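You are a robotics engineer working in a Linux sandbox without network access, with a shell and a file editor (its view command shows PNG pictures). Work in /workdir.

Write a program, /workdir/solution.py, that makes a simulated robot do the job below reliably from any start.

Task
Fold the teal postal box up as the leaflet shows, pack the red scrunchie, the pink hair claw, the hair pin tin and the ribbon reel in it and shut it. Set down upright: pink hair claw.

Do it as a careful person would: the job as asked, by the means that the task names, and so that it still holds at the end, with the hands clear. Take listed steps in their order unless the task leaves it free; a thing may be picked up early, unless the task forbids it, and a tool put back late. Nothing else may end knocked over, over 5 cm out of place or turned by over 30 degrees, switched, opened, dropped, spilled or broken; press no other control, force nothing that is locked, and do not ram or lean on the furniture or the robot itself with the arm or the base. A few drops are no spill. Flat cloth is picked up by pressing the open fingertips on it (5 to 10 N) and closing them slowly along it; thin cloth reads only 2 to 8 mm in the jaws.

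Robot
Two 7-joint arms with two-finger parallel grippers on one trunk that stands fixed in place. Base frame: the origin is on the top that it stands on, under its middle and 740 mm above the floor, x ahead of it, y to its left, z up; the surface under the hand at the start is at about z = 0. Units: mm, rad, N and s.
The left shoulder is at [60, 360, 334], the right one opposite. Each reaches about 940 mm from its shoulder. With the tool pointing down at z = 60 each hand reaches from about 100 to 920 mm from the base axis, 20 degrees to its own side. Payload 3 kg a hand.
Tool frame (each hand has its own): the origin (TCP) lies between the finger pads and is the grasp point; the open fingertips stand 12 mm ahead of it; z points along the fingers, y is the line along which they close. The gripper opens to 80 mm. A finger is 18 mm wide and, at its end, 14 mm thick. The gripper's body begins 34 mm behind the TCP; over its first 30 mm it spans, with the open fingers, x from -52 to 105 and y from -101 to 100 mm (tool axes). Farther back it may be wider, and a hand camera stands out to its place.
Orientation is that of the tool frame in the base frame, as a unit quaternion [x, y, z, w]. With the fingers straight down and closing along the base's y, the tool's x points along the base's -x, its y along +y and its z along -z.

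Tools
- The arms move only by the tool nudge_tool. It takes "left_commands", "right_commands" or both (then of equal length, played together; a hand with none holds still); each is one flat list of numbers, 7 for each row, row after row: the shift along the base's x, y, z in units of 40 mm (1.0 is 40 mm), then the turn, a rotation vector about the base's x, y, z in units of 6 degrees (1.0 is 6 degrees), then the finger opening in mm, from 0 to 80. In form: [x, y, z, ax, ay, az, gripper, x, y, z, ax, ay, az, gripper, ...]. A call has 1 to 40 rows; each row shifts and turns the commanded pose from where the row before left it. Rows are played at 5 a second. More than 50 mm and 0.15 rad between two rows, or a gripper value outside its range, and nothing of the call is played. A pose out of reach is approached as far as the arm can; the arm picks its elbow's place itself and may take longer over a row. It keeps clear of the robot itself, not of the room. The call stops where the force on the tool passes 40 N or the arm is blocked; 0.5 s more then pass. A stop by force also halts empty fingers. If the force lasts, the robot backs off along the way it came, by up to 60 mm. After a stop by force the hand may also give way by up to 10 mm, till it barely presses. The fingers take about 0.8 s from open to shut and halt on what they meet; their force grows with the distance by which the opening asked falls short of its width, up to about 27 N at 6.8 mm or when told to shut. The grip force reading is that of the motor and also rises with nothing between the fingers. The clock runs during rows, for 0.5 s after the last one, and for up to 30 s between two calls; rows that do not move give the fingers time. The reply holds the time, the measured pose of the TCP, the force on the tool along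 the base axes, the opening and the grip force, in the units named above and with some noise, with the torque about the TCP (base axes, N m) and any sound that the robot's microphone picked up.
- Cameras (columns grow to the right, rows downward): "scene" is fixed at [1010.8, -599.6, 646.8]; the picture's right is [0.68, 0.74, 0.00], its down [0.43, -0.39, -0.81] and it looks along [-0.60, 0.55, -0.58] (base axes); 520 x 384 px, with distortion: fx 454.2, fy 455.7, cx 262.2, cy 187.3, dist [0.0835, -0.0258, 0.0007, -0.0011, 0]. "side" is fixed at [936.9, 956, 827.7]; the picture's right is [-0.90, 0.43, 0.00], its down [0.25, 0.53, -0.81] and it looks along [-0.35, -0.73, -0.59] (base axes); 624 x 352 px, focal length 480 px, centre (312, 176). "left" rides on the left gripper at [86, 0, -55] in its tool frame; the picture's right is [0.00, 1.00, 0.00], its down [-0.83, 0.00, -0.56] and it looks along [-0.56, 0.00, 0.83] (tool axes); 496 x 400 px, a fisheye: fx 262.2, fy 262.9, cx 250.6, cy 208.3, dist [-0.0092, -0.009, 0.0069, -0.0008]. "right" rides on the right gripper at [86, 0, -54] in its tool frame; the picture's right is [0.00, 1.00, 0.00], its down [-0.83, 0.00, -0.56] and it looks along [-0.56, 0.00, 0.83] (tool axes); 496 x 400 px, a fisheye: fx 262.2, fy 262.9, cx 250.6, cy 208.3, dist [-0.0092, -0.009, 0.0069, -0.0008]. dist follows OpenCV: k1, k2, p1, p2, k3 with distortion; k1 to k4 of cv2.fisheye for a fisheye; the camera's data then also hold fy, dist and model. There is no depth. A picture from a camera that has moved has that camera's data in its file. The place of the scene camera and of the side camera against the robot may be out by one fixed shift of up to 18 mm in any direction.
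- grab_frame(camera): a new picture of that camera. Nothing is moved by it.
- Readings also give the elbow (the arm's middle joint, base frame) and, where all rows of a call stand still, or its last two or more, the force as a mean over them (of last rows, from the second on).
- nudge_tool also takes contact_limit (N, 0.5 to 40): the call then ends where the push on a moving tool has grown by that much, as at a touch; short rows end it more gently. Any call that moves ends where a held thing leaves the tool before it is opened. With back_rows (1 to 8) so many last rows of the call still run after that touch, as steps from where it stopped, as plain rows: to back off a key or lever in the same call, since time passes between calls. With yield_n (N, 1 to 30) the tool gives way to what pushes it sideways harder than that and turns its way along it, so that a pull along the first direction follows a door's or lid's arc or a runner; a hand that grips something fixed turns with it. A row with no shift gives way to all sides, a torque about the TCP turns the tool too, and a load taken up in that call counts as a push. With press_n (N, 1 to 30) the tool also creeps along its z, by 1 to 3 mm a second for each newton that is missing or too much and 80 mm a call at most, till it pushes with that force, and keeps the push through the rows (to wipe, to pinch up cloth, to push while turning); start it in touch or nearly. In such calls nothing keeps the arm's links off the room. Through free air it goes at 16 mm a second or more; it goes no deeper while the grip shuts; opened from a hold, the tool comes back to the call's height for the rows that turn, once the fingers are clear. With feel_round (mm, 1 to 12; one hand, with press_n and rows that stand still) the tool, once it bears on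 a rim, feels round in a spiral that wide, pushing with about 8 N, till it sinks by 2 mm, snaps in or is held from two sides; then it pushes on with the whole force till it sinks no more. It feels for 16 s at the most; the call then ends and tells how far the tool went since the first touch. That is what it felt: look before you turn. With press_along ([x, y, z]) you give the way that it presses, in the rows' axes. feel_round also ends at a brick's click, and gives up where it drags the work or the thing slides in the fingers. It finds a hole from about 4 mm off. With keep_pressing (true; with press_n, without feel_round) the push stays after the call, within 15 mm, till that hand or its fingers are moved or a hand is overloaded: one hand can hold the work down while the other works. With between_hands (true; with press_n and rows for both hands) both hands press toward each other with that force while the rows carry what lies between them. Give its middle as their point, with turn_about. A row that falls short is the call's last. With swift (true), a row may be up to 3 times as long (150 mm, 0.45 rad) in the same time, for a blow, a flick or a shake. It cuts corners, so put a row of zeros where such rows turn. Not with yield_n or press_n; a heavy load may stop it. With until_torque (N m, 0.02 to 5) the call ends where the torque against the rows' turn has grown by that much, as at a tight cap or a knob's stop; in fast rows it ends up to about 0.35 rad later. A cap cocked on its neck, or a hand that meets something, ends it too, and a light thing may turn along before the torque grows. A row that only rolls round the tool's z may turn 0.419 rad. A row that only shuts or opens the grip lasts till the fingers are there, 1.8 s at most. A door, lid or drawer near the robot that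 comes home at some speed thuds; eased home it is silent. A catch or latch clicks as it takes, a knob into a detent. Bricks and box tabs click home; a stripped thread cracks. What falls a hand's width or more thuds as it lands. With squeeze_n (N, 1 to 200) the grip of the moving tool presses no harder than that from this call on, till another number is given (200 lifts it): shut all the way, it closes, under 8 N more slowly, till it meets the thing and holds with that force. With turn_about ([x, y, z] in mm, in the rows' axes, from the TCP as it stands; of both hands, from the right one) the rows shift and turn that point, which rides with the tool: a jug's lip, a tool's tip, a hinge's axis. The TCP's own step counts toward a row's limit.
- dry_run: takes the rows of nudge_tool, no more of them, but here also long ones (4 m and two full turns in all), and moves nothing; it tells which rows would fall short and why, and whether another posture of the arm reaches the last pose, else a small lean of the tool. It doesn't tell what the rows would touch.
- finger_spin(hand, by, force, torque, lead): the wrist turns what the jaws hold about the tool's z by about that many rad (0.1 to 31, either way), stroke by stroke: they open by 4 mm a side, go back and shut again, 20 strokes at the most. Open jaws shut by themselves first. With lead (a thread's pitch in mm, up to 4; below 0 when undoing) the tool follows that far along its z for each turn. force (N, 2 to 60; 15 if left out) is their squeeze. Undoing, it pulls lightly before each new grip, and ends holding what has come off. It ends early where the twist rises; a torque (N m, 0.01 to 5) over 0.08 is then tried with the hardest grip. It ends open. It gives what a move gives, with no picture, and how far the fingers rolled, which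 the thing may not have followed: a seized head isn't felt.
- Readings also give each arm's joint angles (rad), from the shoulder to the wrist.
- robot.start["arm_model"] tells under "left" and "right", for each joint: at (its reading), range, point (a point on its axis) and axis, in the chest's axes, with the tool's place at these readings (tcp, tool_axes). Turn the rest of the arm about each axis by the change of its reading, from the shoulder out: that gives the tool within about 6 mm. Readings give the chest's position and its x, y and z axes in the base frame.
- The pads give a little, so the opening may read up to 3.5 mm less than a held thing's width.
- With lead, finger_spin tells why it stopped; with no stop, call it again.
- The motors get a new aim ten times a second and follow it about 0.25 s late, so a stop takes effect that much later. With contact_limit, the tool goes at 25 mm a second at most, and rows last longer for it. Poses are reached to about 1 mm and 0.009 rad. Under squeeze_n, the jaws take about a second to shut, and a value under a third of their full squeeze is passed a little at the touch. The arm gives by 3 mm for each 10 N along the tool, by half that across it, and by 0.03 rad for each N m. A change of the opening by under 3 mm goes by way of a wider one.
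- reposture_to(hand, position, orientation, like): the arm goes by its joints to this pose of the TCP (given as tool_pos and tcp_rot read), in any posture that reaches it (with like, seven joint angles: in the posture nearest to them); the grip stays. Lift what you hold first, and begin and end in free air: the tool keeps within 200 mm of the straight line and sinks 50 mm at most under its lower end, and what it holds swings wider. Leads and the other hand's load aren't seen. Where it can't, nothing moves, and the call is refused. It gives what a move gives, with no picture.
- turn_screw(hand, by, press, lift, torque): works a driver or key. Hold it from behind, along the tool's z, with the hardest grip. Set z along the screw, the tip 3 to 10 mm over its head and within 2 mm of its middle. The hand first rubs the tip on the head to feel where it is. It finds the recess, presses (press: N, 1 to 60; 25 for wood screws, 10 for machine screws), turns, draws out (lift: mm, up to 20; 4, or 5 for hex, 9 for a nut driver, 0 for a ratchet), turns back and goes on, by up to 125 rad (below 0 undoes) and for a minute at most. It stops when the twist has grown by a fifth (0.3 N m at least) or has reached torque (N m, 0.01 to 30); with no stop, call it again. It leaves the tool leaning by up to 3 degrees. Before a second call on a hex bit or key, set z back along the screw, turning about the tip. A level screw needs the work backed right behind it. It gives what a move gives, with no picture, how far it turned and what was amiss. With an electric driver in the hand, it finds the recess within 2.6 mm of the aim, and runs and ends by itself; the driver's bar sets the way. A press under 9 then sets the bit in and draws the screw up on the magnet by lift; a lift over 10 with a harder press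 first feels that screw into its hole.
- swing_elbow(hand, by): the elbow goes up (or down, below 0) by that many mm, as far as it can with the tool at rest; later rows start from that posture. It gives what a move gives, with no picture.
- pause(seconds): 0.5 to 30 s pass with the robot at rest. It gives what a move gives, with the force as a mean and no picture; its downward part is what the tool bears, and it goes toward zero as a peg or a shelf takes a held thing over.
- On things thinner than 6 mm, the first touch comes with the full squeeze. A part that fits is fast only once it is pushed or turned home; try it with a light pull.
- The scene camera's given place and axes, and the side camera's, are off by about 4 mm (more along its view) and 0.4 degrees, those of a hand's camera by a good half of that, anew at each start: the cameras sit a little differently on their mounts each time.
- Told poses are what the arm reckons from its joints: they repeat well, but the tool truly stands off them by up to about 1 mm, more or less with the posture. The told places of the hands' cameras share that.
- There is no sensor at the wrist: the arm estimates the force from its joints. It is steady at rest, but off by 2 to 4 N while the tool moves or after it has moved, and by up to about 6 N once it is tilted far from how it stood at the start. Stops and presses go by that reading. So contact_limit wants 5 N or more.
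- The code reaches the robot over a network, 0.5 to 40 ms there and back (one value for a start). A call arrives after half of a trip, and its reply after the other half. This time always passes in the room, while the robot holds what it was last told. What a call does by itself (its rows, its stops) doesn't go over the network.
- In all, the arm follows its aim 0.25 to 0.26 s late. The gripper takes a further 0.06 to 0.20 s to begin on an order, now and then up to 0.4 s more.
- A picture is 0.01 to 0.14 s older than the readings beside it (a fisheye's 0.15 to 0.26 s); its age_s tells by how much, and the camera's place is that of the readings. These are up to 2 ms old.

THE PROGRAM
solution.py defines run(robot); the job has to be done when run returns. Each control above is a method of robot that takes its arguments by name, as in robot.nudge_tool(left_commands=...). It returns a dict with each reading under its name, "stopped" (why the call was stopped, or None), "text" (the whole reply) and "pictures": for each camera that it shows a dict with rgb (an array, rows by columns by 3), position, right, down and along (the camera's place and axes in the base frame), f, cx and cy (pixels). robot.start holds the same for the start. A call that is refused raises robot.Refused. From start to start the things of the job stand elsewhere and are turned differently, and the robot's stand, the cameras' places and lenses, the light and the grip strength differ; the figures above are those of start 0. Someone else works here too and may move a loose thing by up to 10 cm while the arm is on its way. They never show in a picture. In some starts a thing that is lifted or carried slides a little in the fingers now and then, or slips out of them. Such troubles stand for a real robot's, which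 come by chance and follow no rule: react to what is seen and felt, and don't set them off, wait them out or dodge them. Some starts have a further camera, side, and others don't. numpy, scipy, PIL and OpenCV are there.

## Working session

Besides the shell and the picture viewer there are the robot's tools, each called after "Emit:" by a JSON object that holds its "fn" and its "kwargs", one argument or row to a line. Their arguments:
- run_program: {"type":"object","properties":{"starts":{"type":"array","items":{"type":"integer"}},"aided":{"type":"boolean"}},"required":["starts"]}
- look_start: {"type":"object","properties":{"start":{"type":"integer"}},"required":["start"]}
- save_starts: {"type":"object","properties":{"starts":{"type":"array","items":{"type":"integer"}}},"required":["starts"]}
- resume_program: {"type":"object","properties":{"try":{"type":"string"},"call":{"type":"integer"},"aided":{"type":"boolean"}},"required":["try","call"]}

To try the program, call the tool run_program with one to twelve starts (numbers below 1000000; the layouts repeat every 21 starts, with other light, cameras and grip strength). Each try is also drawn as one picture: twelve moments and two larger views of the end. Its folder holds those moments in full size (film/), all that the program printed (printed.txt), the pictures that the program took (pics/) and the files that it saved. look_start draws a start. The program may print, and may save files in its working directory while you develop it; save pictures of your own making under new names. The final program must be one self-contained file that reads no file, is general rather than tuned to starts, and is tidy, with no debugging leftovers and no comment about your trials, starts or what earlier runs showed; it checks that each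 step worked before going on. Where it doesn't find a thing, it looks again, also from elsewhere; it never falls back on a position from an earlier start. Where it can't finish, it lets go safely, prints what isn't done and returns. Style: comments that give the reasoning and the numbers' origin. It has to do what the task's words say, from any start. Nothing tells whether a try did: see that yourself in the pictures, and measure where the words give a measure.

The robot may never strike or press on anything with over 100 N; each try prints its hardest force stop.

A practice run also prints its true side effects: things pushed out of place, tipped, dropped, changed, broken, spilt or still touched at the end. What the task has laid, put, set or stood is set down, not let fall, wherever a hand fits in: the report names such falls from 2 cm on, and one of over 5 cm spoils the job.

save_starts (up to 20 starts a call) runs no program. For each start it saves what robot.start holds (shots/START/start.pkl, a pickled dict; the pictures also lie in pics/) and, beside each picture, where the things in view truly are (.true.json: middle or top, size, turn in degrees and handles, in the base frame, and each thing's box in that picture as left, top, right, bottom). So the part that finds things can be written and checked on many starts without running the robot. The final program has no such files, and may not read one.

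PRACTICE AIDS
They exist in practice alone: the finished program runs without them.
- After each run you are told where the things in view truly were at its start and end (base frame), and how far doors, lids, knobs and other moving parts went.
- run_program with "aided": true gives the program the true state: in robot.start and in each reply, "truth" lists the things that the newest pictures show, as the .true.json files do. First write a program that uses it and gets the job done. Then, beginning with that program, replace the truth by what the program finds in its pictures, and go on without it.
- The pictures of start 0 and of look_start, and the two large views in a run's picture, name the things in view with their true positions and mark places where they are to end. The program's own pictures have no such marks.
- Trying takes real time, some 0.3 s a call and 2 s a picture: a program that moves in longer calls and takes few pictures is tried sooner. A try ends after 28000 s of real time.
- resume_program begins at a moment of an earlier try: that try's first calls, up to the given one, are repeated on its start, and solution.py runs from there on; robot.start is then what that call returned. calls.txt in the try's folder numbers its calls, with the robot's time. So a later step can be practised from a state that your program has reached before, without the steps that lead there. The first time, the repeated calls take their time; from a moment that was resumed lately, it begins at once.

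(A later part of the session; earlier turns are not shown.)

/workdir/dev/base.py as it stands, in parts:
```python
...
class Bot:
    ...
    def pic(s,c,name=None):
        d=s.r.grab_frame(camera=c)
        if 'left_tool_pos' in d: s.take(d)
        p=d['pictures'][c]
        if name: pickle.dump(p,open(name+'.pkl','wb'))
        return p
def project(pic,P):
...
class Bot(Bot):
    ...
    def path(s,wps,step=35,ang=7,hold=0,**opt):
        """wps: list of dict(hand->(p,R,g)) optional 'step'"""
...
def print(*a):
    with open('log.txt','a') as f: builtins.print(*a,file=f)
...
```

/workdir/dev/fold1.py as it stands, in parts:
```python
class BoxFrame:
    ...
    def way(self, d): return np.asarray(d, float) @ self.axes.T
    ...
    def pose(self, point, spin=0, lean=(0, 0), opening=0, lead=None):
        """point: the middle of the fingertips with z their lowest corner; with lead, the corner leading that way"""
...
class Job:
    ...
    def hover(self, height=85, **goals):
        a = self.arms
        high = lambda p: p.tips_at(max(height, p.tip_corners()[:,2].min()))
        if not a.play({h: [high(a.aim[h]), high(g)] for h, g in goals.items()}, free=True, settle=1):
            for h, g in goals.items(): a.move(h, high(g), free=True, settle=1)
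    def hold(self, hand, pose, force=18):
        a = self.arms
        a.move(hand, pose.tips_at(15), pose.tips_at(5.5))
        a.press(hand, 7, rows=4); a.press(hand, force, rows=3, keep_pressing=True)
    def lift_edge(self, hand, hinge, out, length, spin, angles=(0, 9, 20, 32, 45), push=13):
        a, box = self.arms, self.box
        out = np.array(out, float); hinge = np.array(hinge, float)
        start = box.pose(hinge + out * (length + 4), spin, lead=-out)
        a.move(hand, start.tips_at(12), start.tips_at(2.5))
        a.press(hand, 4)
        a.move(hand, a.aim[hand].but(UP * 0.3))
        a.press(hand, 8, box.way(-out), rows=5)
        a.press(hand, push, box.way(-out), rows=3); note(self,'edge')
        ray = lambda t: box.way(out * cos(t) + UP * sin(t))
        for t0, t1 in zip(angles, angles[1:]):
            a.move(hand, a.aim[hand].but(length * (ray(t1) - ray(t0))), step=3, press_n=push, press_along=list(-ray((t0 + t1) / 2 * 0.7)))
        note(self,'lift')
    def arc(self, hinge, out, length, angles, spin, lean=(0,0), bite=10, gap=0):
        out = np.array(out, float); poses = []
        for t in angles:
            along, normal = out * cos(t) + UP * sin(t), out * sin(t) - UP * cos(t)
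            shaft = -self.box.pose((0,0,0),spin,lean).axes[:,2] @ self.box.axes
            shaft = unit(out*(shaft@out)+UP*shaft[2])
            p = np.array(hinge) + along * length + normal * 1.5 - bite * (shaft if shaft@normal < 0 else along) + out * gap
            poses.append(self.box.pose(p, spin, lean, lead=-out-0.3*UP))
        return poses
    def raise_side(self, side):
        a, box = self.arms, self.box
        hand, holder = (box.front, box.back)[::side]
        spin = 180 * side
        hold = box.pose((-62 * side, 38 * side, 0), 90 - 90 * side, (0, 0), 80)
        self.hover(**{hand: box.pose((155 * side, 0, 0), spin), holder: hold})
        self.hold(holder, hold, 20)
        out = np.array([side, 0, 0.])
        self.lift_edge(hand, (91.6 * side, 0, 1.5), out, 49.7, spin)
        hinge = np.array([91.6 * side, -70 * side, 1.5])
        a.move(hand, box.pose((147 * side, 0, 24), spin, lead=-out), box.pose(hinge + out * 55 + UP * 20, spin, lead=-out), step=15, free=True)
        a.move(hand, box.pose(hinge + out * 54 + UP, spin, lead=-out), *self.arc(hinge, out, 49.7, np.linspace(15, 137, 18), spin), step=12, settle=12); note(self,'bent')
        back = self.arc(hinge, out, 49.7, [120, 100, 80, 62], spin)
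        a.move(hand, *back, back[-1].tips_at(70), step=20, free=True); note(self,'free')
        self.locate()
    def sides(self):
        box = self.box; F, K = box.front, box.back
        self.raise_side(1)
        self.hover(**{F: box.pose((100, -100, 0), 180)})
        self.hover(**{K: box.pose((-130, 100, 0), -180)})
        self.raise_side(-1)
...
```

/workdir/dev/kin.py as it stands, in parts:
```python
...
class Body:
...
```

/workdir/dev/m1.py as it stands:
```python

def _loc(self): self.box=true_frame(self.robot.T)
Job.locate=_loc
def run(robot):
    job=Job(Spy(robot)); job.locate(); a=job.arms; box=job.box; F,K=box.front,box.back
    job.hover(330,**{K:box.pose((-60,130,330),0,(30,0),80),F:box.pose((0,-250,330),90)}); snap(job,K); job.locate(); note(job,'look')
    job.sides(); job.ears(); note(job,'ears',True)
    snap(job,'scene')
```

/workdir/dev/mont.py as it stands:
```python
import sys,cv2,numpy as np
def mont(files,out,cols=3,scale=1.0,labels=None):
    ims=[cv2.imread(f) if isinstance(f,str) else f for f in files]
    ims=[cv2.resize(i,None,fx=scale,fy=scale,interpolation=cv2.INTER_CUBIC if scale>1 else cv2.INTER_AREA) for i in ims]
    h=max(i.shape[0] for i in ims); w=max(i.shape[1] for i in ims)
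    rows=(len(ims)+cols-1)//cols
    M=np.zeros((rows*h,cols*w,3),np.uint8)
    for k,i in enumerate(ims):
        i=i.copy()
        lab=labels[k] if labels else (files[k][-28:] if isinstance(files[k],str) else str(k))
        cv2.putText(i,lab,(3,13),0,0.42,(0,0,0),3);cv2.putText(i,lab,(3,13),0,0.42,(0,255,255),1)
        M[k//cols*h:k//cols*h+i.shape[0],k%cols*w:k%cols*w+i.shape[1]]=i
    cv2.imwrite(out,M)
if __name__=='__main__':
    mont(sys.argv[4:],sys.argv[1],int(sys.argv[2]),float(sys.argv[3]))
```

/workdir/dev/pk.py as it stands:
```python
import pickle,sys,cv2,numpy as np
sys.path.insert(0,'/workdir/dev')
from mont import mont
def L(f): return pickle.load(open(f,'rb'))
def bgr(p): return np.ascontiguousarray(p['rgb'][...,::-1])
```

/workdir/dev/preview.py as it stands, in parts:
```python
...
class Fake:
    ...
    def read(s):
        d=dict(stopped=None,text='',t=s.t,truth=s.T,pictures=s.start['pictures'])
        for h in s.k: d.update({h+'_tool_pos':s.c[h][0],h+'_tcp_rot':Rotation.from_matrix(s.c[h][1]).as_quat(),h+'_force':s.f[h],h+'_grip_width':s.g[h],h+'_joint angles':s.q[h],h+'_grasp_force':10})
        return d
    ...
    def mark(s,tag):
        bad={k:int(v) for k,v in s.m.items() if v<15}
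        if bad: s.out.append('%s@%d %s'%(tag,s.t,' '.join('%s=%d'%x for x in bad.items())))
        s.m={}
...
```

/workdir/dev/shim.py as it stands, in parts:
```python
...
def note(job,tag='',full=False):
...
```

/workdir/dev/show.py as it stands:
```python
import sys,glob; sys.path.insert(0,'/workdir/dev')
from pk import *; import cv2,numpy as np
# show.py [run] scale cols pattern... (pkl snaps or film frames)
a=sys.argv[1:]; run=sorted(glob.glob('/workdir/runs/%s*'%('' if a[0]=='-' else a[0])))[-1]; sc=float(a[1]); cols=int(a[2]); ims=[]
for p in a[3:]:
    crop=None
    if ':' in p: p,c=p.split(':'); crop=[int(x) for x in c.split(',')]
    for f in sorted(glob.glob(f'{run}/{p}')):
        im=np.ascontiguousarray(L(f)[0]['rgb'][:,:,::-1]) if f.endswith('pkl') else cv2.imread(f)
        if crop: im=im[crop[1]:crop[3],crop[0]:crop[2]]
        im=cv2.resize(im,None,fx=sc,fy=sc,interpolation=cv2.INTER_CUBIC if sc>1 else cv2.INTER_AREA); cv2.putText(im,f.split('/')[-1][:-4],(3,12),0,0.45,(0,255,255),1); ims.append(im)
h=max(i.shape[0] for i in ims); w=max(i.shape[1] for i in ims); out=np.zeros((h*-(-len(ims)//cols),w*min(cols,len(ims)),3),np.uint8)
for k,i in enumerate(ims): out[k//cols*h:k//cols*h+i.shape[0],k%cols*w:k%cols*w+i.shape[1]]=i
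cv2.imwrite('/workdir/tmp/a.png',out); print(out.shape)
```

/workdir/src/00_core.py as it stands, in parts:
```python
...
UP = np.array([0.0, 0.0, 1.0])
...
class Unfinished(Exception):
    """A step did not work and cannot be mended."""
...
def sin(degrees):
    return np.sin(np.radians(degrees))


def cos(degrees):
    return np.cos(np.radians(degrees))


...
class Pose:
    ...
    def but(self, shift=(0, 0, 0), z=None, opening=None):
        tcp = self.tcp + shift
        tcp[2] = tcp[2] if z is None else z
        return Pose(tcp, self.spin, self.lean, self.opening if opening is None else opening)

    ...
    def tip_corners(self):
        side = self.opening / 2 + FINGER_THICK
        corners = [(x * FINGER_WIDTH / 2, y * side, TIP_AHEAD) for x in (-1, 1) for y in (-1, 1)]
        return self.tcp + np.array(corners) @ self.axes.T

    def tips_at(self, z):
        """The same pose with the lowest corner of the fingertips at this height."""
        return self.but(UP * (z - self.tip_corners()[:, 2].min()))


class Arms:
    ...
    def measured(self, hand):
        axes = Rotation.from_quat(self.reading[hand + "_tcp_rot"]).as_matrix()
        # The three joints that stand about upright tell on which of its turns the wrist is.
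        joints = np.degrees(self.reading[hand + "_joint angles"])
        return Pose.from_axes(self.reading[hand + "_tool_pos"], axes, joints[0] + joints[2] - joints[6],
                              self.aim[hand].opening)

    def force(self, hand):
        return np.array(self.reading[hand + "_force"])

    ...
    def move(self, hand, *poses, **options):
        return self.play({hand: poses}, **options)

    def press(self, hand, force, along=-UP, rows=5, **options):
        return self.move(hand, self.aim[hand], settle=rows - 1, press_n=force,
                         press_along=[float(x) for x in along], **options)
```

```bash
cd /workdir && python3 - <<'E'
import sys; sys.path.insert(0,'dev')
from pk import *; import numpy as np
for s in range(0,24):
    d=L(f'shots/{s}/start.pkl')
    if s==0:
        for h in('left','right'): print(h,np.round(d['arm_model'][h]['range'],2).tolist())
    print(s,*[(np.round(d[h+'_joint angles'],1).tolist(),np.round(d[h+'_tcp_rot'],1).tolist()[:2]) for h in('left','right')]) if s in(0,1,2,4,8,19) else None
print([round(float(np.degrees(np.dot(L(f'shots/{s}/start.pkl')[h+'_joint angles'],[1,0,1,0,0,0,-1])))) for s in range(40) for h in('left','right')])
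E
```

```text
left [[-2.86, 2.86], [-1.73, 1.73], [-2.86, 2.86], [0.1, 3.04], [-2.86, 2.86], [-0.58, 3.12], [-3.65, 2.08]]
right [[-2.86, 2.86], [-1.73, 1.73], [-2.86, 2.86], [0.1, 3.04], [-2.86, 2.86], [-0.58, 3.12], [-3.65, 2.08]]
0 ([0.6, 0.1, 0.1, 2.0, -0.0, 1.1, 0.7], [-0.0, 1.0]) ([-0.3, -0.4, 0.0, 2.6, 0.0, 1.0, -0.3], [0.0, 1.0])
1 ([0.6, 0.6, -0.0, 1.5, 0.0, 1.1, 0.5], [0.0, 1.0]) ([-0.1, -0.5, 0.0, 2.6, 0.0, 1.0, -0.1], [0.0, 1.0])
2 ([-0.3, -0.5, -0.0, 2.5, -0.0, 1.1, -0.3], [0.0, 1.0]) ([0.7, 0.4, 0.1, 1.6, -0.0, 1.2, 0.8], [0.0, 1.0])
4 ([0.4, 0.2, 0.1, 1.8, -0.0, 1.1, 0.4], [0.0, 1.0]) ([-0.2, -0.6, -0.0, 2.6, -0.0, 1.1, -0.2], [0.0, 1.0])
8 ([0.1, 0.1, 0.0, 2.1, -0.0, 1.0, 0.1], [0.0, 1.0]) ([0.1, 0.1, 0.0, 2.2, -0.0, 0.8, 0.1], [0.0, 1.0])
19 ([0.6, 0.2, 0.1, 1.9, -0.0, 1.0, 0.7], [0.0, 1.0]) ([-0.3, -0.3, 0.0, 2.5, 0.0, 1.0, -0.3], [0.0, 1.0])
[0, 0, 0, 1, 0, 0, 0, 0, 0, 0, 0, 0, 0, 0, 1, 0, 0, 0, -1, 0, 0, 0, -1, 0, 1, 2, 0, 1, -1, 0, -1, 0, 0, 3, 0, 0, 0, 0, -1, 0, 0, 0, -1, 0, 0, 0, 0, -1, 0, 0, -1, 0, 0, 0, 0, 0, 0, 0, 0, 0, 2, 1, 0, -1, -1, 0, -1, 1, 0, 1, -1, 0, 0, 1, 0, 0, 0, 0, 0, 0]
```

```bash
cd /workdir && python3 - <<'E'
s=open('src/00_core.py').read()
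s=s.replace("""        # The three joints that stand about upright tell on which of its turns the wrist is.
        joints = np.degrees(self.reading[hand + "_joint angles"])
""","""        # The three joints that stand about upright tell on which of its turns the wrist is; the arms are mirrored.
        joints = np.degrees(self.reading[hand + "_joint angles"]) * (1 if hand == "right" else -1)
""")
open('src/00_core.py','w').write(s)
E
cat src/00_core.py dev/fold1.py dev/shim.py dev/m1.py > solution.py; python3 dev/preview.py 4 2,450,-60,180,0 2,520,-60,180,0
```

```text
4 t=116 bent@65 arms=0; free@66 arms=10
2,450,-60,180,0 t=115 edge@16 arms=3; lift@21 arms=6; bent@30 arms=-4; free@32 arms=6; edge@51 arms=14 rj4=10; bent@64 arms=0; free@66 arms=10; ear@83 arms=6; ear@105 rj4=4
2,520,-60,180,0 t=115 edge@16 arms=0; lift@21 arms=-1; bent@30 arms=-4; free@32 arms=6; edge@51 arms=14; lift@56 arms=10; bent@64 arms=0; free@66 arms=10; ear@83 arms=6
```

```bash
cd /workdir && python3 - <<'E'
s=open('dev/fold1.py').read()
s=s.replace("""        a.move(hand, box.pose((147 * side, 0, 24), spin, lead=-out), box.pose(hinge + out * 55 + UP * 20, spin, lead=-out), step=15, free=True)
""","""        away = box.pose((147 * side, 0, 24), spin, lead=-out); spin = 160 * side
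        a.move(hand, away, box.pose(hinge + out * 55 + UP * 20, spin, lead=-out), step=15, free=True)
""").replace("(-62 * side, 38 * side, 0)","(-62 * side, 42 * side, 0)")
open('dev/fold1.py','w').write(s)
E
cat src/00_core.py dev/fold1.py dev/shim.py dev/m1.py > solution.py; python3 dev/preview.py 4
```

```text
4 t=115 
```

Emit:
{"fn": "run_program", "kwargs": {
  "starts": [4],
  "aided": true
}}

```text
start 4: the program ran to its end; ended at 120 s after 59 calls; force stops 0; side effects: post box inner is still touched; picture: runs/021_start4/film.png
truly, at the start (base frame, mm): teal postal box middle [526.0, 61.0, 2.0], turned 5.0 degrees; red scrunchie middle [495.0, -223.0, 14.0], its own corners [[517.0, -240.0, 14.0], [516.0, -204.0, 13.0], [472.0, -204.0, 13.0], [471.0, -238.0, 14.0]], 73% lying open; teal postal box inside top [526.0, 63.0, 3.0], turned 5.0 degrees; pink hair claw middle [491.0, -305.0, 19.0], turned 87.0 degrees; hair pin tin middle [401.0, -301.0, 14.0], turned 87.0 degrees; ribbon reel middle [405.0, -219.0, 15.0], turned 87.0 degrees; teal postal box right side middle [642.0, 71.0, 2.0], turned to 0.0 degrees (shut 90.0, open 0.0); teal postal box right back ear middle [632.0, 191.0, 2.0], turned to 0.0 degrees (shut 90.0, open 0.0); teal postal box back wall middle [516.0, 182.0, 2.0], turned to -0.0 degrees (shut 90.0, open 0.0); teal postal box right front ear middle [652.0, -51.0, 2.0], turned to -0.0 degrees (shut 90.0, open 0.0); teal postal box front wall middle [536.0, -60.0, 2.0], turned to -0.0 degrees (shut 90.0, open 0.0); order tray middle [448.0, -262.0, 6.0], turned 87.0 degrees; teal postal box right lid wing middle [612.0, 310.0, 2.0], turned to 0.0 degrees (shut 90.0, open 0.0); teal postal box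 wall top middle [539.0, -87.0, 2.0], turned to -0.0 degrees (shut 90.0, open 0.0); teal postal box left side middle [411.0, 52.0, 2.0], turned to 0.0 degrees (shut 90.0, open 0.0); teal postal box lid middle [507.0, 298.0, 2.0], turned to 0.0 degrees (shut 90.0, open 0.0)
truly, at the end (base frame, mm): teal postal box middle [530.0, 61.0, 2.0], turned 4.0 degrees; red scrunchie middle [495.0, -223.0, 14.0], its own corners [[517.0, -240.0, 14.0], [516.0, -204.0, 13.0], [472.0, -204.0, 13.0], [471.0, -238.0, 14.0]], 73% lying open; teal postal box inside top [530.0, 63.0, 3.0], turned 4.0 degrees; pink hair claw middle [491.0, -305.0, 19.0], turned 87.0 degrees; hair pin tin middle [401.0, -301.0, 14.0], turned 87.0 degrees; ribbon reel middle [405.0, -219.0, 15.0], turned 87.0 degrees; teal postal box inner wall middle [542.0, -115.0, 1.0], turned to 0.4 degrees (shut 90.0, open 0.0); teal postal box wall top middle [540.0, -88.0, 1.0], turned to -0.3 degrees (shut 90.0, open 0.0); teal postal box front wall middle [538.0, -60.0, 2.0], turned to -0.0 degrees (shut 90.0, open 0.0); teal postal box right back ear middle [638.0, 189.0, 2.0], turned to 0.0 degrees (shut 90.0, open 0.0); teal postal box back wall middle [522.0, 182.0, 2.0], turned to 0.0 degrees (shut 90.0, open 0.0); teal postal box left front ear middle [423.0, -69.0, 2.0], turned to 0.0 degrees (shut 90.0, open 0.0); teal postal box right front ear middle [654.0, -53.0, 2.0], turned to 0.1 degrees (shut 90.0, open 0.0); teal postal box right side middle [646.0, 69.0, 2.0], turned to 0.1 degrees (shut 90.0, open 0.0); teal postal box right lid wing middle [620.0, 308.0, 2.0], turned to 0.1 degrees (shut 90.0, open 0.0); teal postal box lid middle [515.0, 298.0, 2.0], turned to 0.0 degrees (shut 90.0,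 open 0.0)
truly, parts that move: teal postal box right side turns from 90 (shut) to 0 (open) degrees: 0 at the start, 0 to 9 on the way, 0.1 at the end; teal postal box right back ear turns from 90 (shut) to 0 (open) degrees: 0 at the start, 0 to 0 on the way, 0 at the end; teal postal box back wall turns from 90 (shut) to 0 (open) degrees: -0 at the start, -0.1 to 0.1 on the way, 0 at the end; teal postal box right front ear turns from 90 (shut) to 0 (open) degrees: -0 at the start, -0 to 0.1 on the way, 0.1 at the end; teal postal box front wall turns from 90 (shut) to 0 (open) degrees: -0 at the start, -0 to 0.1 on the way, -0 at the end; teal postal box right lid wing turns from 90 (shut) to 0 (open) degrees: 0 at the start, 0 to 0.1 on the way, 0.1 at the end; teal postal box wall top turns from 90 (shut) to 0 (open) degrees: -0 at the start, -0.3 to -0 on the way, -0.3 at the end; teal postal box left side turns from 90 (shut) to 0 (open) degrees: 0 at the start, 0 to 12.9 on the way, 0 at the end
```

```bash
cd /workdir && dev/log
```

```text
#2 t4 look box 526 61 4.8  |F 0 -249 329.3 f -1 1 1 g0 |K -59 129 334.3 f -1 -1 -1 g80
#11 t18 edge box 526 60 4.4 RS1 |F 149 -1 3.6 f 11 1 2 g0 |K -62 42 3.3 f -9 2 20 g80
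  TXT 15 the left wrist leant on something, up to 4 N
#15 t23 lift box 526 60 4.3 RS0 |F 94 1 21.0 f 0 1 3 g0 |K -62 42 3.3 f -8 2 18 g80
  TXT 16 the right forearm leant on something, up to 5 N
#17 t33 bent box 526 60 4.3  |F 78 -58 29.4 f -2 2 -0 g0 |K -62 42 3.3 f -5 3 20 g80
#18 t34 free box 526 60 4.3  |F 131 -58 69.3 f -1 1 1 g0 |K -62 42 3.3 f -5 3 19 g80
#29 t54 edge box 527 61 4.1  |F 62 -42 3.3 f -3 -0 18 g80 |K -149 0 0.5 f -9 1 5 g0
#33 t59 lift box 531 61 3.8  |F 62 -42 3.2 f 3 0 21 g80 |K -117 -2 27.0 f -0 -1 -1 g0
#35 t68 bent box 530 61 3.8  |F 61 -42 3.2 f 3 0 19 g80 |K -82 79 29.2 f -1 -1 0 g0
#36 t70 free box 530 61 3.8  |F 62 -42 3.2 f 3 -0 20 g80 |K -135 78 69.2 f -1 -1 -1 g0
#43 t87 ear box 530 61 3.7  |F 58 -67 25.9 f -1 0 1 g0 |K -0 190 3.1 f -9 2 20 g80
#44 t88 free box 530 61 3.7  |F 63 -116 68.0 f -0 1 3 g0 |K -0 190 3.1 f -9 1 19 g80
#46 t95 ear box 530 61 3.7  |F -57 -68 26.3 f -0 0 -0 g0 |K -0 190 3.1 f -7 2 21 g80
#47 t97 free box 530 61 3.7  |F -61 -116 67.9 f 1 1 2 g0 |K -0 190 3.1 f -7 1 20 g80
#54 t110 ear box 530 61 3.8  |F -1 -165 3.2 f -7 -2 19 g80 |K -57 69 26.3 f -1 -1 1 g0
#55 t112 free box 530 61 3.8  |F -1 -165 3.2 f -7 -2 19 g80 |K -60 117 68.7 f -0 -2 -1 g0
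#57 t118 ear box 530 61 3.8  |F -1 -165 3.2 f -6 -1 20 g80 |K 57 68 26.6 f -1 1 -0 g0
#58 t120 free box 530 61 3.8  |F -1 -165 3.2 f -6 -0 20 g80 |K 61 116 68.2 f -1 -1 -0 g0
#58 t120 ears box 530 61 3.8 LS0 RS0 LFE0 RFE0 LBE0 RBE0 FW-0 WT-0 IW0 BW0 LID0 LW0 RW0 |F -1 -165 3.2 f -6 -0 20 g80 |K 61 116 68.2 f -1 -1 -0 g0
```

```bash
cd /workdir && cat > dev/cl.py <<'E'
import sys,glob; sys.path.insert(0,'/workdir/dev')
from pk import *; from kin import *
S=L('/workdir/shots/4/start.pkl'); k={h:Kin(S,h) for h in('left','right')}
run=sorted(glob.glob('/workdir/runs/%s*'%sys.argv[1].strip('-')))[-1]; H=dict(L(run+'/hist.pkl'))
for n in map(int,sys.argv[2:]):
    B={h:Body(k[h],np.array(H[n][h+'_joint angles']),H[n][h+'_grip_width']) for h in k}
    print(n,H[n]['t'],'clear',round(B['left'].sd(B['right'].X)),*[(h[0],H[n][h+'_tool_pos'],H[n][h+'_force'],np.round(H[n][h+'_elbow']).tolist()) for h in k])
E
python3 dev/cl.py 021 7 8 9 10 11 12 13 14 15 16 25 26 27 28 29 30 31 32
```

```text
7 12.8 clear 68 ('l', [461.6, 98.1, 15.3], [-7.6, 3.0, 19.1], [238.0, 231.0, 575.0]) ('r', [680.9, 73.6, 15.5], [-1.3, 0.1, 3.0], [341.0, -205.0, 397.0])
8 14.3 clear 68 ('l', [461.7, 98.0, 15.3], [-6.8, 3.2, 18.9], [238.0, 231.0, 575.0]) ('r', [680.7, 73.2, 13.0], [-0.8, 0.9, 1.2], [341.0, -205.0, 396.0])
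9 15.0 clear 68 ('l', [461.7, 98.0, 15.3], [-6.5, 3.3, 19.3], [238.0, 231.0, 575.0]) ('r', [680.7, 73.1, 13.1], [-0.8, 0.7, 1.4], [341.0, -205.0, 396.0])
10 16.5 clear 64 ('l', [461.7, 97.9, 15.3], [-7.2, 2.9, 19.1], [238.0, 231.0, 575.0]) ('r', [675.4, 71.5, 14.8], [8.6, 4.1, 1.3], [340.0, -207.0, 406.0])
11 17.7 clear 66 ('l', [461.2, 97.7, 15.3], [-8.8, 1.7, 20.0], [238.0, 231.0, 575.0]) ('r', [674.7, 70.5, 15.6], [11.1, 1.9, 2.5], [342.0, -213.0, 406.0])
12 18.8 clear 67 ('l', [461.2, 97.7, 15.3], [-8.8, 1.5, 21.3], [238.0, 231.0, 575.0]) ('r', [673.9, 70.2, 22.5], [11.6, 1.3, 0.5], [343.0, -217.0, 411.0])
13 20.1 clear 65 ('l', [461.1, 97.7, 15.3], [-8.3, 1.1, 19.9], [238.0, 231.0, 575.0]) ('r', [665.2, 71.8, 30.0], [-1.0, 1.3, 0.2], [346.0, -226.0, 418.0])
14 21.9 clear 64 ('l', [461.2, 97.6, 15.3], [-8.5, 0.6, 19.1], [238.0, 231.0, 575.0]) ('r', [644.8, 70.1, 34.4], [-1.4, 0.3, 2.2], [364.0, -271.0, 412.0])
15 23.3 clear 51 ('l', [461.2, 97.6, 15.3], [-8.4, 1.2, 17.9], [238.0, 231.0, 575.0]) ('r', [619.6, 68.0, 33.0], [0.2, 1.3, 3.0], [378.0, -311.0, 390.0])
16 25.8 clear 114 ('l', [461.3, 97.6, 15.3], [-7.8, 3.1, 22.0], [238.0, 231.0, 575.0]) ('r', [689.5, 15.1, 34.1], [-0.8, 3.7, 2.8], [381.0, -319.0, 379.0])
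25 49.2 clear 56 ('l', [372.2, 48.5, 15.3], [-2.4, 0.8, 0.0], [241.0, 250.0, 583.0]) ('r', [591.3, 22.9, 15.3], [-4.9, -1.1, 19.9], [377.0, -351.0, 411.0])
26 50.7 clear 57 ('l', [372.1, 49.1, 12.4], [-2.3, 0.6, 3.4], [242.0, 249.0, 581.0]) ('r', [591.4, 22.9, 15.3], [-4.8, -1.3, 20.0], [377.0, -351.0, 411.0])
27 51.5 clear 57 ('l', [372.1, 49.1, 12.4], [-0.8, 1.4, 2.5], [242.0, 249.0, 581.0]) ('r', [591.4, 22.9, 15.3], [-4.3, -1.2, 19.5], [377.0, -351.0, 411.0])
28 53.0 clear 53 ('l', [376.6, 49.2, 12.3], [-4.5, -1.5, 3.7], [244.0, 250.0, 580.0]) ('r', [591.4, 23.0, 15.3], [-4.7, -1.6, 20.2], [377.0, -351.0, 411.0])
29 54.1 clear 52 ('l', [378.9, 50.1, 12.5], [-9.5, -0.1, 4.6], [245.0, 251.0, 580.0]) ('r', [592.3, 23.0, 15.3], [-3.2, -0.5, 18.5], [377.0, -351.0, 411.0])
30 55.3 clear 49 ('l', [380.3, 50.5, 17.2], [-9.5, 0.8, -0.9], [244.0, 255.0, 583.0]) ('r', [593.6, 22.8, 15.3], [-0.6, 0.1, 21.4], [377.0, -350.0, 411.0])
31 56.6 clear 49 ('l', [383.5, 50.7, 25.5], [-10.6, 1.0, -2.2], [240.0, 261.0, 588.0]) ('r', [594.8, 22.9, 15.2], [3.3, 0.8, 20.3], [377.0, -350.0, 411.0])
32 57.9 clear 37 ('l', [396.8, 50.1, 36.4], [-0.4, 0.0, 0.3], [238.0, 267.0, 591.0]) ('r', [594.8, 22.9, 15.2], [3.2, 0.0, 20.6], [377.0, -350.0, 411.0])
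```

```bash
cd /workdir && ls runs/021_start4/film | tr '\n' ' '; python3 - <<'E'
import sys; sys.path.insert(0,'dev')
from pk import *
H=dict(L('runs/021_start4/hist.pkl'))
for n in (13,14,15,16,17): print(n,[(H[n][h+'_wrist_torque'],H[n][h+'_joint angles']) for h in('left','right')],[k for k in H[n] if 'lean' in k])
E
grep -l leant runs/*/log.txt runs/*/printed.txt; python3 dev/show.py - 1.2 2 'film/0[12]_*'
```

```text
00_0s.png 01_14s.png 02_20s.png 03_33s.png 04_48s.png 05_53s.png 06_69s.png 07_77s.png 08_95s.png 09_110s.png 10_118s.png 11_120s.png 13 [([0.19, -0.13, -0.12], [0.648, 0.483, -0.051, 2.419, 0.098, 0.239, 0.583]), ([-0.06, 0.04, 0.01], [0.333, 1.075, 0.407, 1.258, -0.459, 0.897, -2.393])] []
14 [([0.2, -0.19, -0.1], [0.648, 0.483, -0.051, 2.419, 0.098, 0.239, 0.583]), ([-0.01, -0.09, 0.13], [0.112, 1.134, 0.731, 1.349, -0.824, 0.967, -2.208])] []
15 [([0.18, -0.07, -0.12], [0.648, 0.483, -0.051, 2.419, 0.098, 0.239, 0.583]), ([-0.1, 0.04, 0.07], [-0.063, 1.251, 0.993, 1.442, -1.129, 1.075, -2.056])] ['the left wrist leant on something, up to 4 N']
16 [([0.06, -0.02, -0.11], [0.648, 0.485, -0.051, 2.417, 0.098, 0.239, 0.583]), ([-0.33, 0.01, 0.05], [-0.082, 1.279, 0.951, 1.285, -1.066, 1.1, -1.892])] ['the right forearm leant on something, up to 5 N']
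17 [([0.02, 0.06, -0.14], [0.648, 0.485, -0.051, 2.417, 0.098, 0.239, 0.585]), ([-0.31, -0.09, 0.09], [-0.22, 1.136, 0.981, 1.66, -1.103, 1.004, -1.703])] []
runs/021_start4/log.txt
(480, 1536, 3)
```

View /workdir/tmp/a.png

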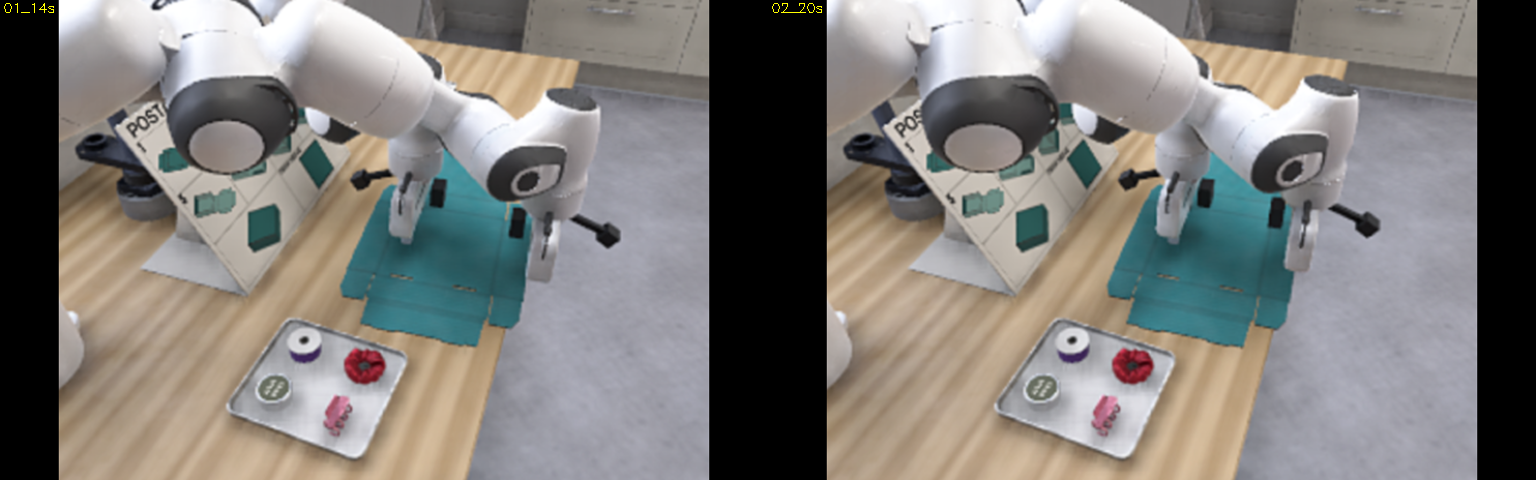

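```bash
cd /workdir && grep -n "def project" -A16 dev/base.py | head -30; cat > tmp/ov.py <<'E'
import sys; sys.path.insert(0,'dev')
from pk import *; from kin import *; import cv2
ns={}; exec(open('dev/base.py').read(),ns); project=ns['project']
S=L('shots/4/start.pkl'); k={h:Kin(S,h) for h in('left','right')}
print(k['left'].A.round(1).tolist(),k['right'].A.round(1).tolist())
ims=[]
for run,n in(('019_start4',7),('021_start4',59)):
    H=dict(L(f'runs/{run}/hist.pkl'))[n-1]; pic=L(f'runs/{run}/s{n:03d}_scene.pkl')[0]
    im=cv2.resize(pic['rgb'][:,:,::-1],None,fx=1.5,fy=1.5)
    for h,c in(('left',(255,0,0)),('right',(0,0,255))):
        B=Body(k[h],np.array(H[h+'_joint angles']),0)
        for s in B.S[:B.nfore]:
            p=np.ravel(project(pic,s[None,:3]))*1.5; r=s[3]*pic['f']/((s[:3]-pic['position'])@pic['along'])*1.5
            cv2.circle(im,(int(p[0]),int(p[1])),int(r),c,1)
    ims.append(im[:400,100:700])
cv2.imwrite('tmp/a.png',np.hstack(ims))
E
python3 tmp/ov.py
```

```text
45:def project(pic,P):
46-    P=np.asarray(P,float)-pic['position']
47-    x,y,z=P@pic['right'],P@pic['down'],P@pic['along']
48-    k=pic.get('dist'); model=pic.get('model')
49-    if model=='fisheye':
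50-        r=np.hypot(x,y)+1e-9; th=np.arctan2(r,z); t2=th*th
51-        s=th*(1+t2*(k[0]+t2*(k[1]+t2*(k[2]+t2*k[3]))))/r; u,v=x*s,y*s
52-        bad=th>1.5
53-    else:
54-        bad=z<1; z=np.maximum(z,1); u,v=x/z,y/z
55-        if k is not None:
56-            r2=u*u+v*v; bad=bad|(r2>1.5); s=1+r2*(k[0]+r2*(k[1]+r2*k[4]))
57-            u,v=u*s+2*k[2]*u*v+k[3]*(r2+2*u*u),v*s+k[2]*(r2+2*v*v)+2*k[3]*u*v
58-    U=np.stack([pic['cx']+pic['f']*u,pic['cy']+pic.get('fy',pic['f'])*v],-1)
59-    return np.where(bad[...,None],-1e4,U)
60-NAMES=['left side','right side','left front ear','right front ear','left back ear','right back ear','front wall','wall top','inner wall','back wall','lid','left lid wing','right lid wing','lid flap']
61-SHORT=['LS','RS','LFE','RFE','LBE','RBE','FW','WT','IW','BW','LID','LW','RW','FL']
[[0.0, 0.0, -1.0], [0.3, 0.9, 0.0], [-0.2, 0.1, -1.0], [0.4, 0.9, -0.0], [-0.8, 0.4, 0.5], [0.4, 0.9, 0.0], [-0.0, -0.0, 1.0]] [[0.0, 0.0, 1.0], [0.2, 1.0, 0.0], [-0.6, 0.1, 0.8], [0.2, 1.0, 0.0], [0.9, -0.2, -0.4], [0.2, 1.0, 0.0], [0.0, 0.0, -1.0]]
```

View /workdir/tmp/a.png

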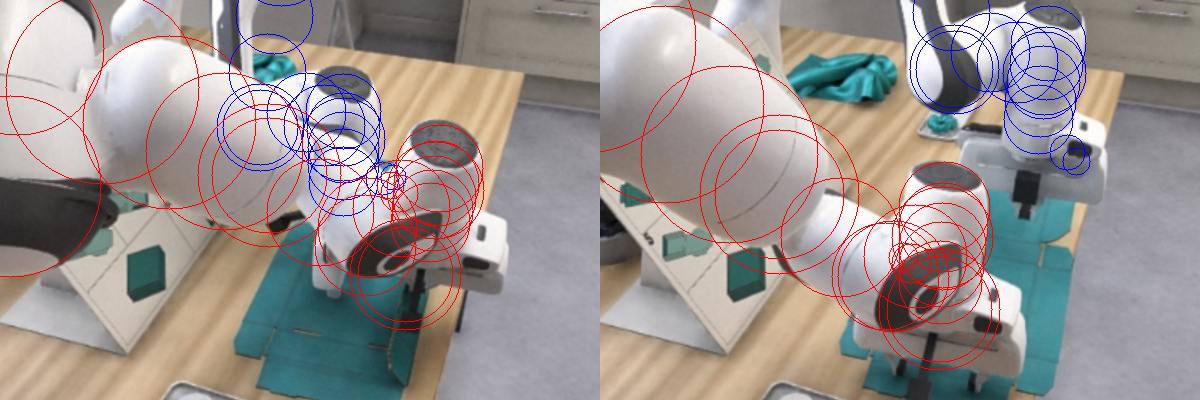

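```bash
cd /workdir && sed -i "s/        s6=A\[5\]/        s6=A[5]*(1 if kin.h=='left' else -1)/" dev/kin.py && python3 dev/cl.py 021 13 15 | cut -c1-30 && python3 dev/cl.py 017 19 21 37 38 | cut -c1-30 && python3 - <<'E'
s=open('dev/fold1.py').read()
i=s.index("    def lift_edge"); j=s.index("    def arc(")
s=s[:i]+'''    def lift_edge(self, hand, hinge, out, length, spin, lean=(0, 0), angles=(0, 8, 18, 30, 45), push=17):
        a, box = self.arms, self.box
        out = np.array(out, float); hinge = np.array(hinge, float)
        at = lambda r: box.pose(hinge + out * r, spin, lean, lead=-out - 0.3 * UP)
        ray = lambda t: box.way(out * cos(t) + UP * sin(t))
        for attempt in range(3):
            a.move(hand, at(length - 22).tips_at(25), at(length - 22).tips_at(6), free=True)
            a.press(hand, 8, rows=4)
            table = a.aim[hand].tip_corners()[:, 2].min() - 3
            a.move(hand, a.aim[hand].but(UP * 7), at(length + 5).tips_at(table + 6), step=15, free=True)
            a.move(hand, at(length + 4).tips_at(table + 0.5))
            a.press(hand, 9, box.way(-out), rows=4)
            a.press(hand, push, box.way(-out), rows=4); note(self,'edge %.1f'%table)
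            first = a.aim[hand].tcp - length * ray(0)
            for t0, t1 in zip(angles, angles[1:]):
                a.move(hand, a.aim[hand].but(length * (ray(t1) - ray(t0))), step=3, press_n=push, press_along=list(-ray((t0 + t1) / 2 * 0.7)))
                if a.force(hand) @ ray(t1) < 4: note(self,'SLIP'); break
            else:
                note(self,'lift'); return
        raise Unfinished('edge')
'''+s[j:]
s=s.replace("self.hover(**{hand: box.pose((155 * side, 0, 0), spin), holder: hold})","lean = (0, -16 * side)\n        self.hover(**{hand: box.pose((135 * side, -20 * side, 0), spin, lean), holder: hold})")
s=s.replace("self.hold(holder, hold, 20)","self.hold(holder, hold, 26)").replace("self.lift_edge(hand, (91.6 * side, 0, 1.5), out, 49.7, spin)","self.lift_edge(hand, (91.6 * side, -15 * side, 1.5), out, 49.7, spin, lean)")
s=s.replace("away = box.pose((147 * side, 0, 24), spin, lead=-out)","away = box.pose((147 * side, -15 * side, 30), spin, lean, lead=-out)")
s=s.replace("hinge = np.array([91.6 * side, -70 * side, 1.5])","hinge = np.array([91.6 * side, -82 * side, 1.5]); lean = (0, -8 * side)")
s=s.replace("UP * 20, spin, lead=-out)","UP * 20, spin, lean, lead=-out - 0.3 * UP)").replace("out * 54 + UP, spin, lead=-out)","out * 54 + UP, spin, lean, lead=-out - 0.3 * UP)").replace("137, 18), spin)","137, 18), spin, lean)").replace("80, 62], spin)","80, 62], spin, lean)")
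open('dev/fold1.py','w').write(s)
E
sed -i 's/if v<15}/if v<(30 if k=="arms" else 15)}/' dev/preview.py
cat src/00_core.py dev/fold1.py dev/shim.py dev/m1.py > solution.py; python3 dev/preview.py 4 4,490,50,0 4,490,50,-15 4,490,50,15 2,490,-60,180,0
```

```text
13 20.1 clear -7 ('l', [461.1,
15 23.3 clear -8 ('l', [461.2,
19 29.6 clear -2 ('l', [488.0,
21 32.9 clear -1 ('l', [488.2,
37 56.0 clear -3 ('l', [434.1,
38 57.5 clear -1 ('l', [413.4,
4 t=117 edge 3.0@17 arms=3; lift@22 arms=19; bent@31 arms=20; edge 3.0@53 arms=6; lift@58 arms=20
4,490,50,0 t=117 edge 3.0@17 arms=4; lift@22 arms=24; bent@31 arms=26; edge 3.0@52 arms=14 lleaf=7; lift@57 lleaf=7 arms=25; bent@66 lleaf=-4; ear@92 rleaf=4; ear@107 lleaf=12
4,490,50,-15 t=117 edge 3.0@17 arms=21; ear@92 rleaf=-20
4,490,50,15 t=117 edge 3.0@17 arms=-3; lift@22 arms=13; bent@31 arms=15; free@33 arms=22; edge 3.0@53 arms=3 lleaf=-16; lift@58 lleaf=-15 arms=20; bent@67 lleaf=-24 arms=27; free@68 arms=22; ear@85 arms=19; ear@107 lleaf=-15
2,490,-60,180,0 t=117 edge 3.0@17 arms=9; lift@22 arms=24; bent@31 arms=21; edge 3.0@52 arms=8; lift@57 arms=20; bent@66 arms=6; free@68 arms=15; ear@84 arms=24
```

```bash
cd /workdir && python3 - <<'E'
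s=open('dev/fold1.py').read()
s=s.replace("""            a.move(hand, at(length - 22).tips_at(25), at(length - 22).tips_at(6), free=True)
""","""            probe = at(length - 20).but(box.way([0, 2 * lean[1], 0]))
            a.move(hand, probe.tips_at(25), probe.tips_at(6), free=True)
""").replace("(135 * side, -20 * side, 0)","(135 * side, -45 * side, 0)")
open('dev/fold1.py','w').write(s)
E
cat src/00_core.py dev/fold1.py dev/shim.py dev/m1.py > solution.py; python3 dev/preview.py 4
```

```text
4 t=118 edge 3.0@17 arms=22; lift@22 arms=19; bent@31 arms=20; edge 3.0@53 arms=16; lift@58 arms=20
```

Emit:
{"fn": "run_program", "kwargs": {
  "starts": [4],
  "aided": true
}}

```text
start 4: the program crashed; ended at 84 s after 55 calls; force stops 2, the hardest at 40 N; side effects: post box is still touched; post box front is still touched; picture: runs/022_start4/film.png
truly, at the start (base frame, mm): teal postal box middle [526.0, 61.0, 2.0], turned 5.0 degrees; red scrunchie middle [495.0, -223.0, 14.0], its own corners [[517.0, -240.0, 14.0], [516.0, -204.0, 13.0], [472.0, -204.0, 13.0], [471.0, -238.0, 14.0]], 73% lying open; teal postal box inside top [526.0, 63.0, 3.0], turned 5.0 degrees; pink hair claw middle [491.0, -305.0, 19.0], turned 87.0 degrees; hair pin tin middle [401.0, -301.0, 14.0], turned 87.0 degrees; ribbon reel middle [405.0, -219.0, 15.0], turned 87.0 degrees; teal postal box right side middle [642.0, 71.0, 2.0], turned to 0.0 degrees (shut 90.0, open 0.0); teal postal box right back ear middle [632.0, 191.0, 2.0], turned to 0.0 degrees (shut 90.0, open 0.0); teal postal box back wall middle [516.0, 182.0, 2.0], turned to -0.0 degrees (shut 90.0, open 0.0); teal postal box right front ear middle [652.0, -51.0, 2.0], turned to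 -0.0 degrees (shut 90.0, open 0.0); teal postal box front wall middle [536.0, -60.0, 2.0], turned to -0.0 degrees (shut 90.0, open 0.0); order tray middle [448.0, -262.0, 6.0], turned 87.0 degrees; teal postal box right lid wing middle [612.0, 310.0, 2.0], turned to 0.0 degrees (shut 90.0, open 0.0); teal postal box wall top middle [539.0, -87.0, 2.0], turned to -0.0 degrees (shut 90.0, open 0.0); teal postal box left side middle [411.0, 52.0, 2.0], turned to 0.0 degrees (shut 90.0, open 0.0); teal postal box lid middle [507.0, 298.0, 2.0], turned to 0.0 degrees (shut 90.0, open 0.0)
truly, at the end (base frame, mm): teal postal box middle [551.0, 63.0, 2.0], turned 4.0 degrees; red scrunchie middle [495.0, -223.0, 14.0], its own corners [[517.0, -240.0, 14.0], [516.0, -204.0, 13.0], [472.0, -204.0, 13.0], [471.0, -238.0, 14.0]], 73% lying open; teal postal box inside top [551.0, 65.0, 3.0], turned 4.0 degrees; pink hair claw middle [491.0, -305.0, 19.0], turned 87.0 degrees; hair pin tin middle [401.0, -301.0, 14.0], turned 87.0 degrees; ribbon reel middle [405.0, -219.0, 15.0], turned 87.0 degrees; teal postal box left side middle [435.0, 55.0, 2.0], turned to 0.0 degrees (shut 90.0, open 0.0); teal postal box right side middle [651.0, 70.0, 25.0], turned to 69.4 degrees (shut 90.0, open 0.0); teal postal box front wall middle [559.0, -58.0, 2.0], turned to 0.0 degrees (shut 90.0, open 0.0); teal postal box right front ear middle [659.0, -52.0, 24.0], turned to -0.0 degrees (shut 90.0, open 0.0); teal postal box wall top middle [561.0, -86.0, 2.0], turned to -0.0 degrees (shut 90.0, open 0.0); teal postal box left back ear middle [427.0, 175.0, 2.0], turned to 0.1 degrees (shut 90.0, open 0.0); teal postal box left front ear middle [444.0, -67.0, 2.0], turned to 0.0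 degrees (shut 90.0, open 0.0); teal postal box inner wall middle [563.0, -113.0, 2.0], turned to -0.0 degrees (shut 90.0, open 0.0); teal postal box back wall middle [543.0, 184.0, 2.0], turned to -0.0 degrees (shut 90.0, open 0.0); teal postal box right back ear middle [643.0, 190.0, 24.0], turned to 0.0 degrees (shut 90.0, open 0.0)
truly, parts that move: teal postal box right side turns from 90 (shut) to 0 (open) degrees: 0 at the start, 0 to 127.3 on the way, 69.4 at the end; teal postal box right back ear turns from 90 (shut) to 0 (open) degrees: 0 at the start, 0 to 0.1 on the way, 0 at the end; teal postal box back wall turns from 90 (shut) to 0 (open) degrees: -0 at the start, -0 to 0.2 on the way, -0 at the end; teal postal box right front ear turns from 90 (shut) to 0 (open) degrees: -0 at the start, -0 to -0 on the way, -0 at the end; teal postal box front wall turns from 90 (shut) to 0 (open) degrees: -0 at the start, -0 to -0 on the way, 0 at the end; teal postal box right lid wing turns from 90 (shut) to 0 (open) degrees: 0 at the start, 0 to 0 on the way, 0 at the end; teal postal box wall top turns from 90 (shut) to 0 (open) degrees: -0 at the start, -0 to -0 on the way, -0 at the end; teal postal box left side turns from 90 (shut) to 0 (open) degrees: 0 at the start, -0.1 to 0.5 on the way, 0 at the end
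Traceback (most recent call last):
  File "solution.py", line 308, in run
    job.sides(); job.ears(); note(job,'ears',True)
    ~~~~~~~~~^^
  File "solution.py", line 233, in sides
    self.raise_side(-1)
    ~~~~~~~~~~~~~~~^^^^
  File "solution.py", line 220, in raise_side
    self.lift_edge(hand, (91.6 * side, -15 * side, 1.5), out, 49.7, spin, lean)
    ~~~~~~~~~~~~~~^^^^^^^^^^^^^^^^^^^^^^^^^^^^^^^^^^^^^^^^^^^^^^^^^^^^^^^^^^^^^
  File "solution.py", line 201, in lift_edge
    raise Unfinished('edge')
<run_path>.Unfinished: edge
```

```bash
cd /workdir && dev/log
```

```text
#2 t4 look box 526 61 4.8  |F 0 -249 329.4 f -1 0 1 g0 |K -59 129 335.0 f -1 -0 -1 g80
#12 t18 edge -0.2 box 526 59 4.0 RS4 |F 148 -1 8.1 f 16 0 1 g0 |K -62 42 3.0 f -10 3 28 g80
#15 t22 SLIP box 526 59 4.0  |F 123 2 26.6 f -2 0 2 g0 |K -62 41 3.1 f -11 1 25 g80
#21 t30 edge -0.4 box 526 59 3.8 RS7 |F 149 2 7.1 f 16 3 2 g0 |K -62 42 3.2 f -8 2 27 g80
#25 t36 lift box 525 58 3.6 RS56 |F 128 1 42.8 f 12 -0 7 g0 |K -62 41 3.3 f -9 1 25 g80
#27 t44 bent box 525 58 3.5 RS127 |F 81 -68 34.8 f -0 2 8 g0 |K -61 41 3.3 f -7 -0 25 g80
#28 t46 free box 525 58 3.4 RS70 |F 132 -66 72.4 f -1 3 0 g0 |K -62 41 3.5 f -7 -0 25 g80
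#40 t67 edge -1.0 box 528 60 3.6  |F 62 -42 3.2 f -5 -1 27 g80 |K -149 1 4.3 f -16 -0 6 g0
  STOP 41 stopped in row 2 (right hand): the force on the tool passed its limit at 40 N 
#41 t68 SLIP box 531 60 3.3  |F 60 -41 3.4 f -0 3 3 g80 |K -151 1 4.2 f -1 -1 -1 g0
#47 t75 edge -0.5 box 544 62 3.7  |F 47 -44 3.6 f -2 2 1 g80 |K -149 -1 4.3 f -1 -2 -0 g0
#48 t76 SLIP box 551 63 4.0  |F 39 -45 3.6 f -2 2 2 g80 |K -143 -0 11.2 f -3 -1 -0 g0
  STOP 54 stopped in row 3 (left hand): the force on the tool passed its limit at 40 N 
#54 t83 edge -2.9 box 551 63 4.0  |F 39 -44 3.7 f -1 0 1 g80 |K -179 0 4.5 f -2 -2 1 g0
#55 t84 SLIP box 551 63 4.0  |F 39 -44 3.7 f -0 0 2 g80 |K -167 0 10.4 f -1 -2 -0 g0
```

```bash
cd /workdir && python3 - <<'E'
s=open('dev/fold1.py').read()
i=s.index("    def lift_edge"); j=s.index("    def arc(")
s=s[:i]+'''    def lift_edge(self, hand, hinge, out, length, spin, final=45, push=16):
        a, box = self.arms, self.box
        out = np.array(out, float); hinge = np.array(hinge, float)
        start = box.pose(hinge + out * (length + 4), spin, lead=-out)
        ray = lambda t: box.way(out * cos(t) + UP * sin(t))
        for attempt in range(3):
            a.move(hand, a.aim[hand].but(UP * 5), start.tips_at(25), start.tips_at(3), free=True)
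            a.press(hand, 7, rows=3)
            table = max(a.aim[hand].tip_corners()[:, 2].min(), -1.5)
            a.move(hand, a.aim[hand].tips_at(table + 1.8))
            a.press(hand, 9, -ray(15), rows=4)
            a.press(hand, push, -ray(15), rows=4); note(self,'edge %.1f'%table)
            first = a.aim[hand]
            a.move(hand, *[first.but(length * (ray(t) - ray(0))) for t in np.linspace(0, final, 8)[1:]], press_n=push, press_along=list(-ray(15)))
            if a.force(hand) @ ray(15) > 7: note(self,'lift'); return
            note(self,'SLIP')
        raise Unfinished('edge')
'''+s[j:]
i=s.index("    def raise_side"); j=s.index("    def sides(")
s=s[:i]+'''    def raise_side(self, side):
        a, box = self.arms, self.box
        hand, holder = (box.front, box.back)[::side]
        spin = 180 * side
        hold = box.pose((-70, 0, 0), -90, (0, 25), 80) if side > 0 else box.pose((64, -30, 0), 180, (0, 0), 80)
        v = -15 if side > 0 else 10
        self.hover(**{hand: box.pose((155 * side, v, 0), spin), holder: hold})
        self.hold(holder, hold, 20)
        out = np.array([side, 0, 0.]); lead = -out - 0.3 * UP
        self.lift_edge(hand, (91.6 * side, v, 1.5), out, 49.7, spin)
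        hinge = np.array([91.6 * side, -80 * side, 1.5]); lean = (0, -10 * side)
        away = box.pose((147 * side, v, 30), spin, lead=-out); spin = 160 * side
        a.move(hand, away, box.pose(hinge + out * 55 + UP * 20, spin, lean, lead=lead), step=15, free=True)
        a.move(hand, box.pose(hinge + out * 54 + UP, spin, lean, lead=lead), *self.arc(hinge, out, 49.7, np.linspace(15, 145, 18), spin, lean), step=12, settle=12); note(self,'bent')
        back = self.arc(hinge, out, 49.7, [120, 100, 80, 62], spin, lean)
        a.move(hand, *back, back[-1].tips_at(70), step=20, free=True); note(self,'free')
        self.locate()
'''+s[j:]
open('dev/fold1.py','w').write(s)
E
cat src/00_core.py dev/fold1.py dev/shim.py dev/m1.py > solution.py; python3 dev/preview.py 4
```

```text
4 t=107 edge 3.0@16 arms=10; lift@18 arms=6; bent@27 arms=-4; free@28 arms=1; edge 3.0@45 arms=10; lift@47 arms=6; bent@56 arms=11; free@58 arms=26; ear@74 arms=24
```

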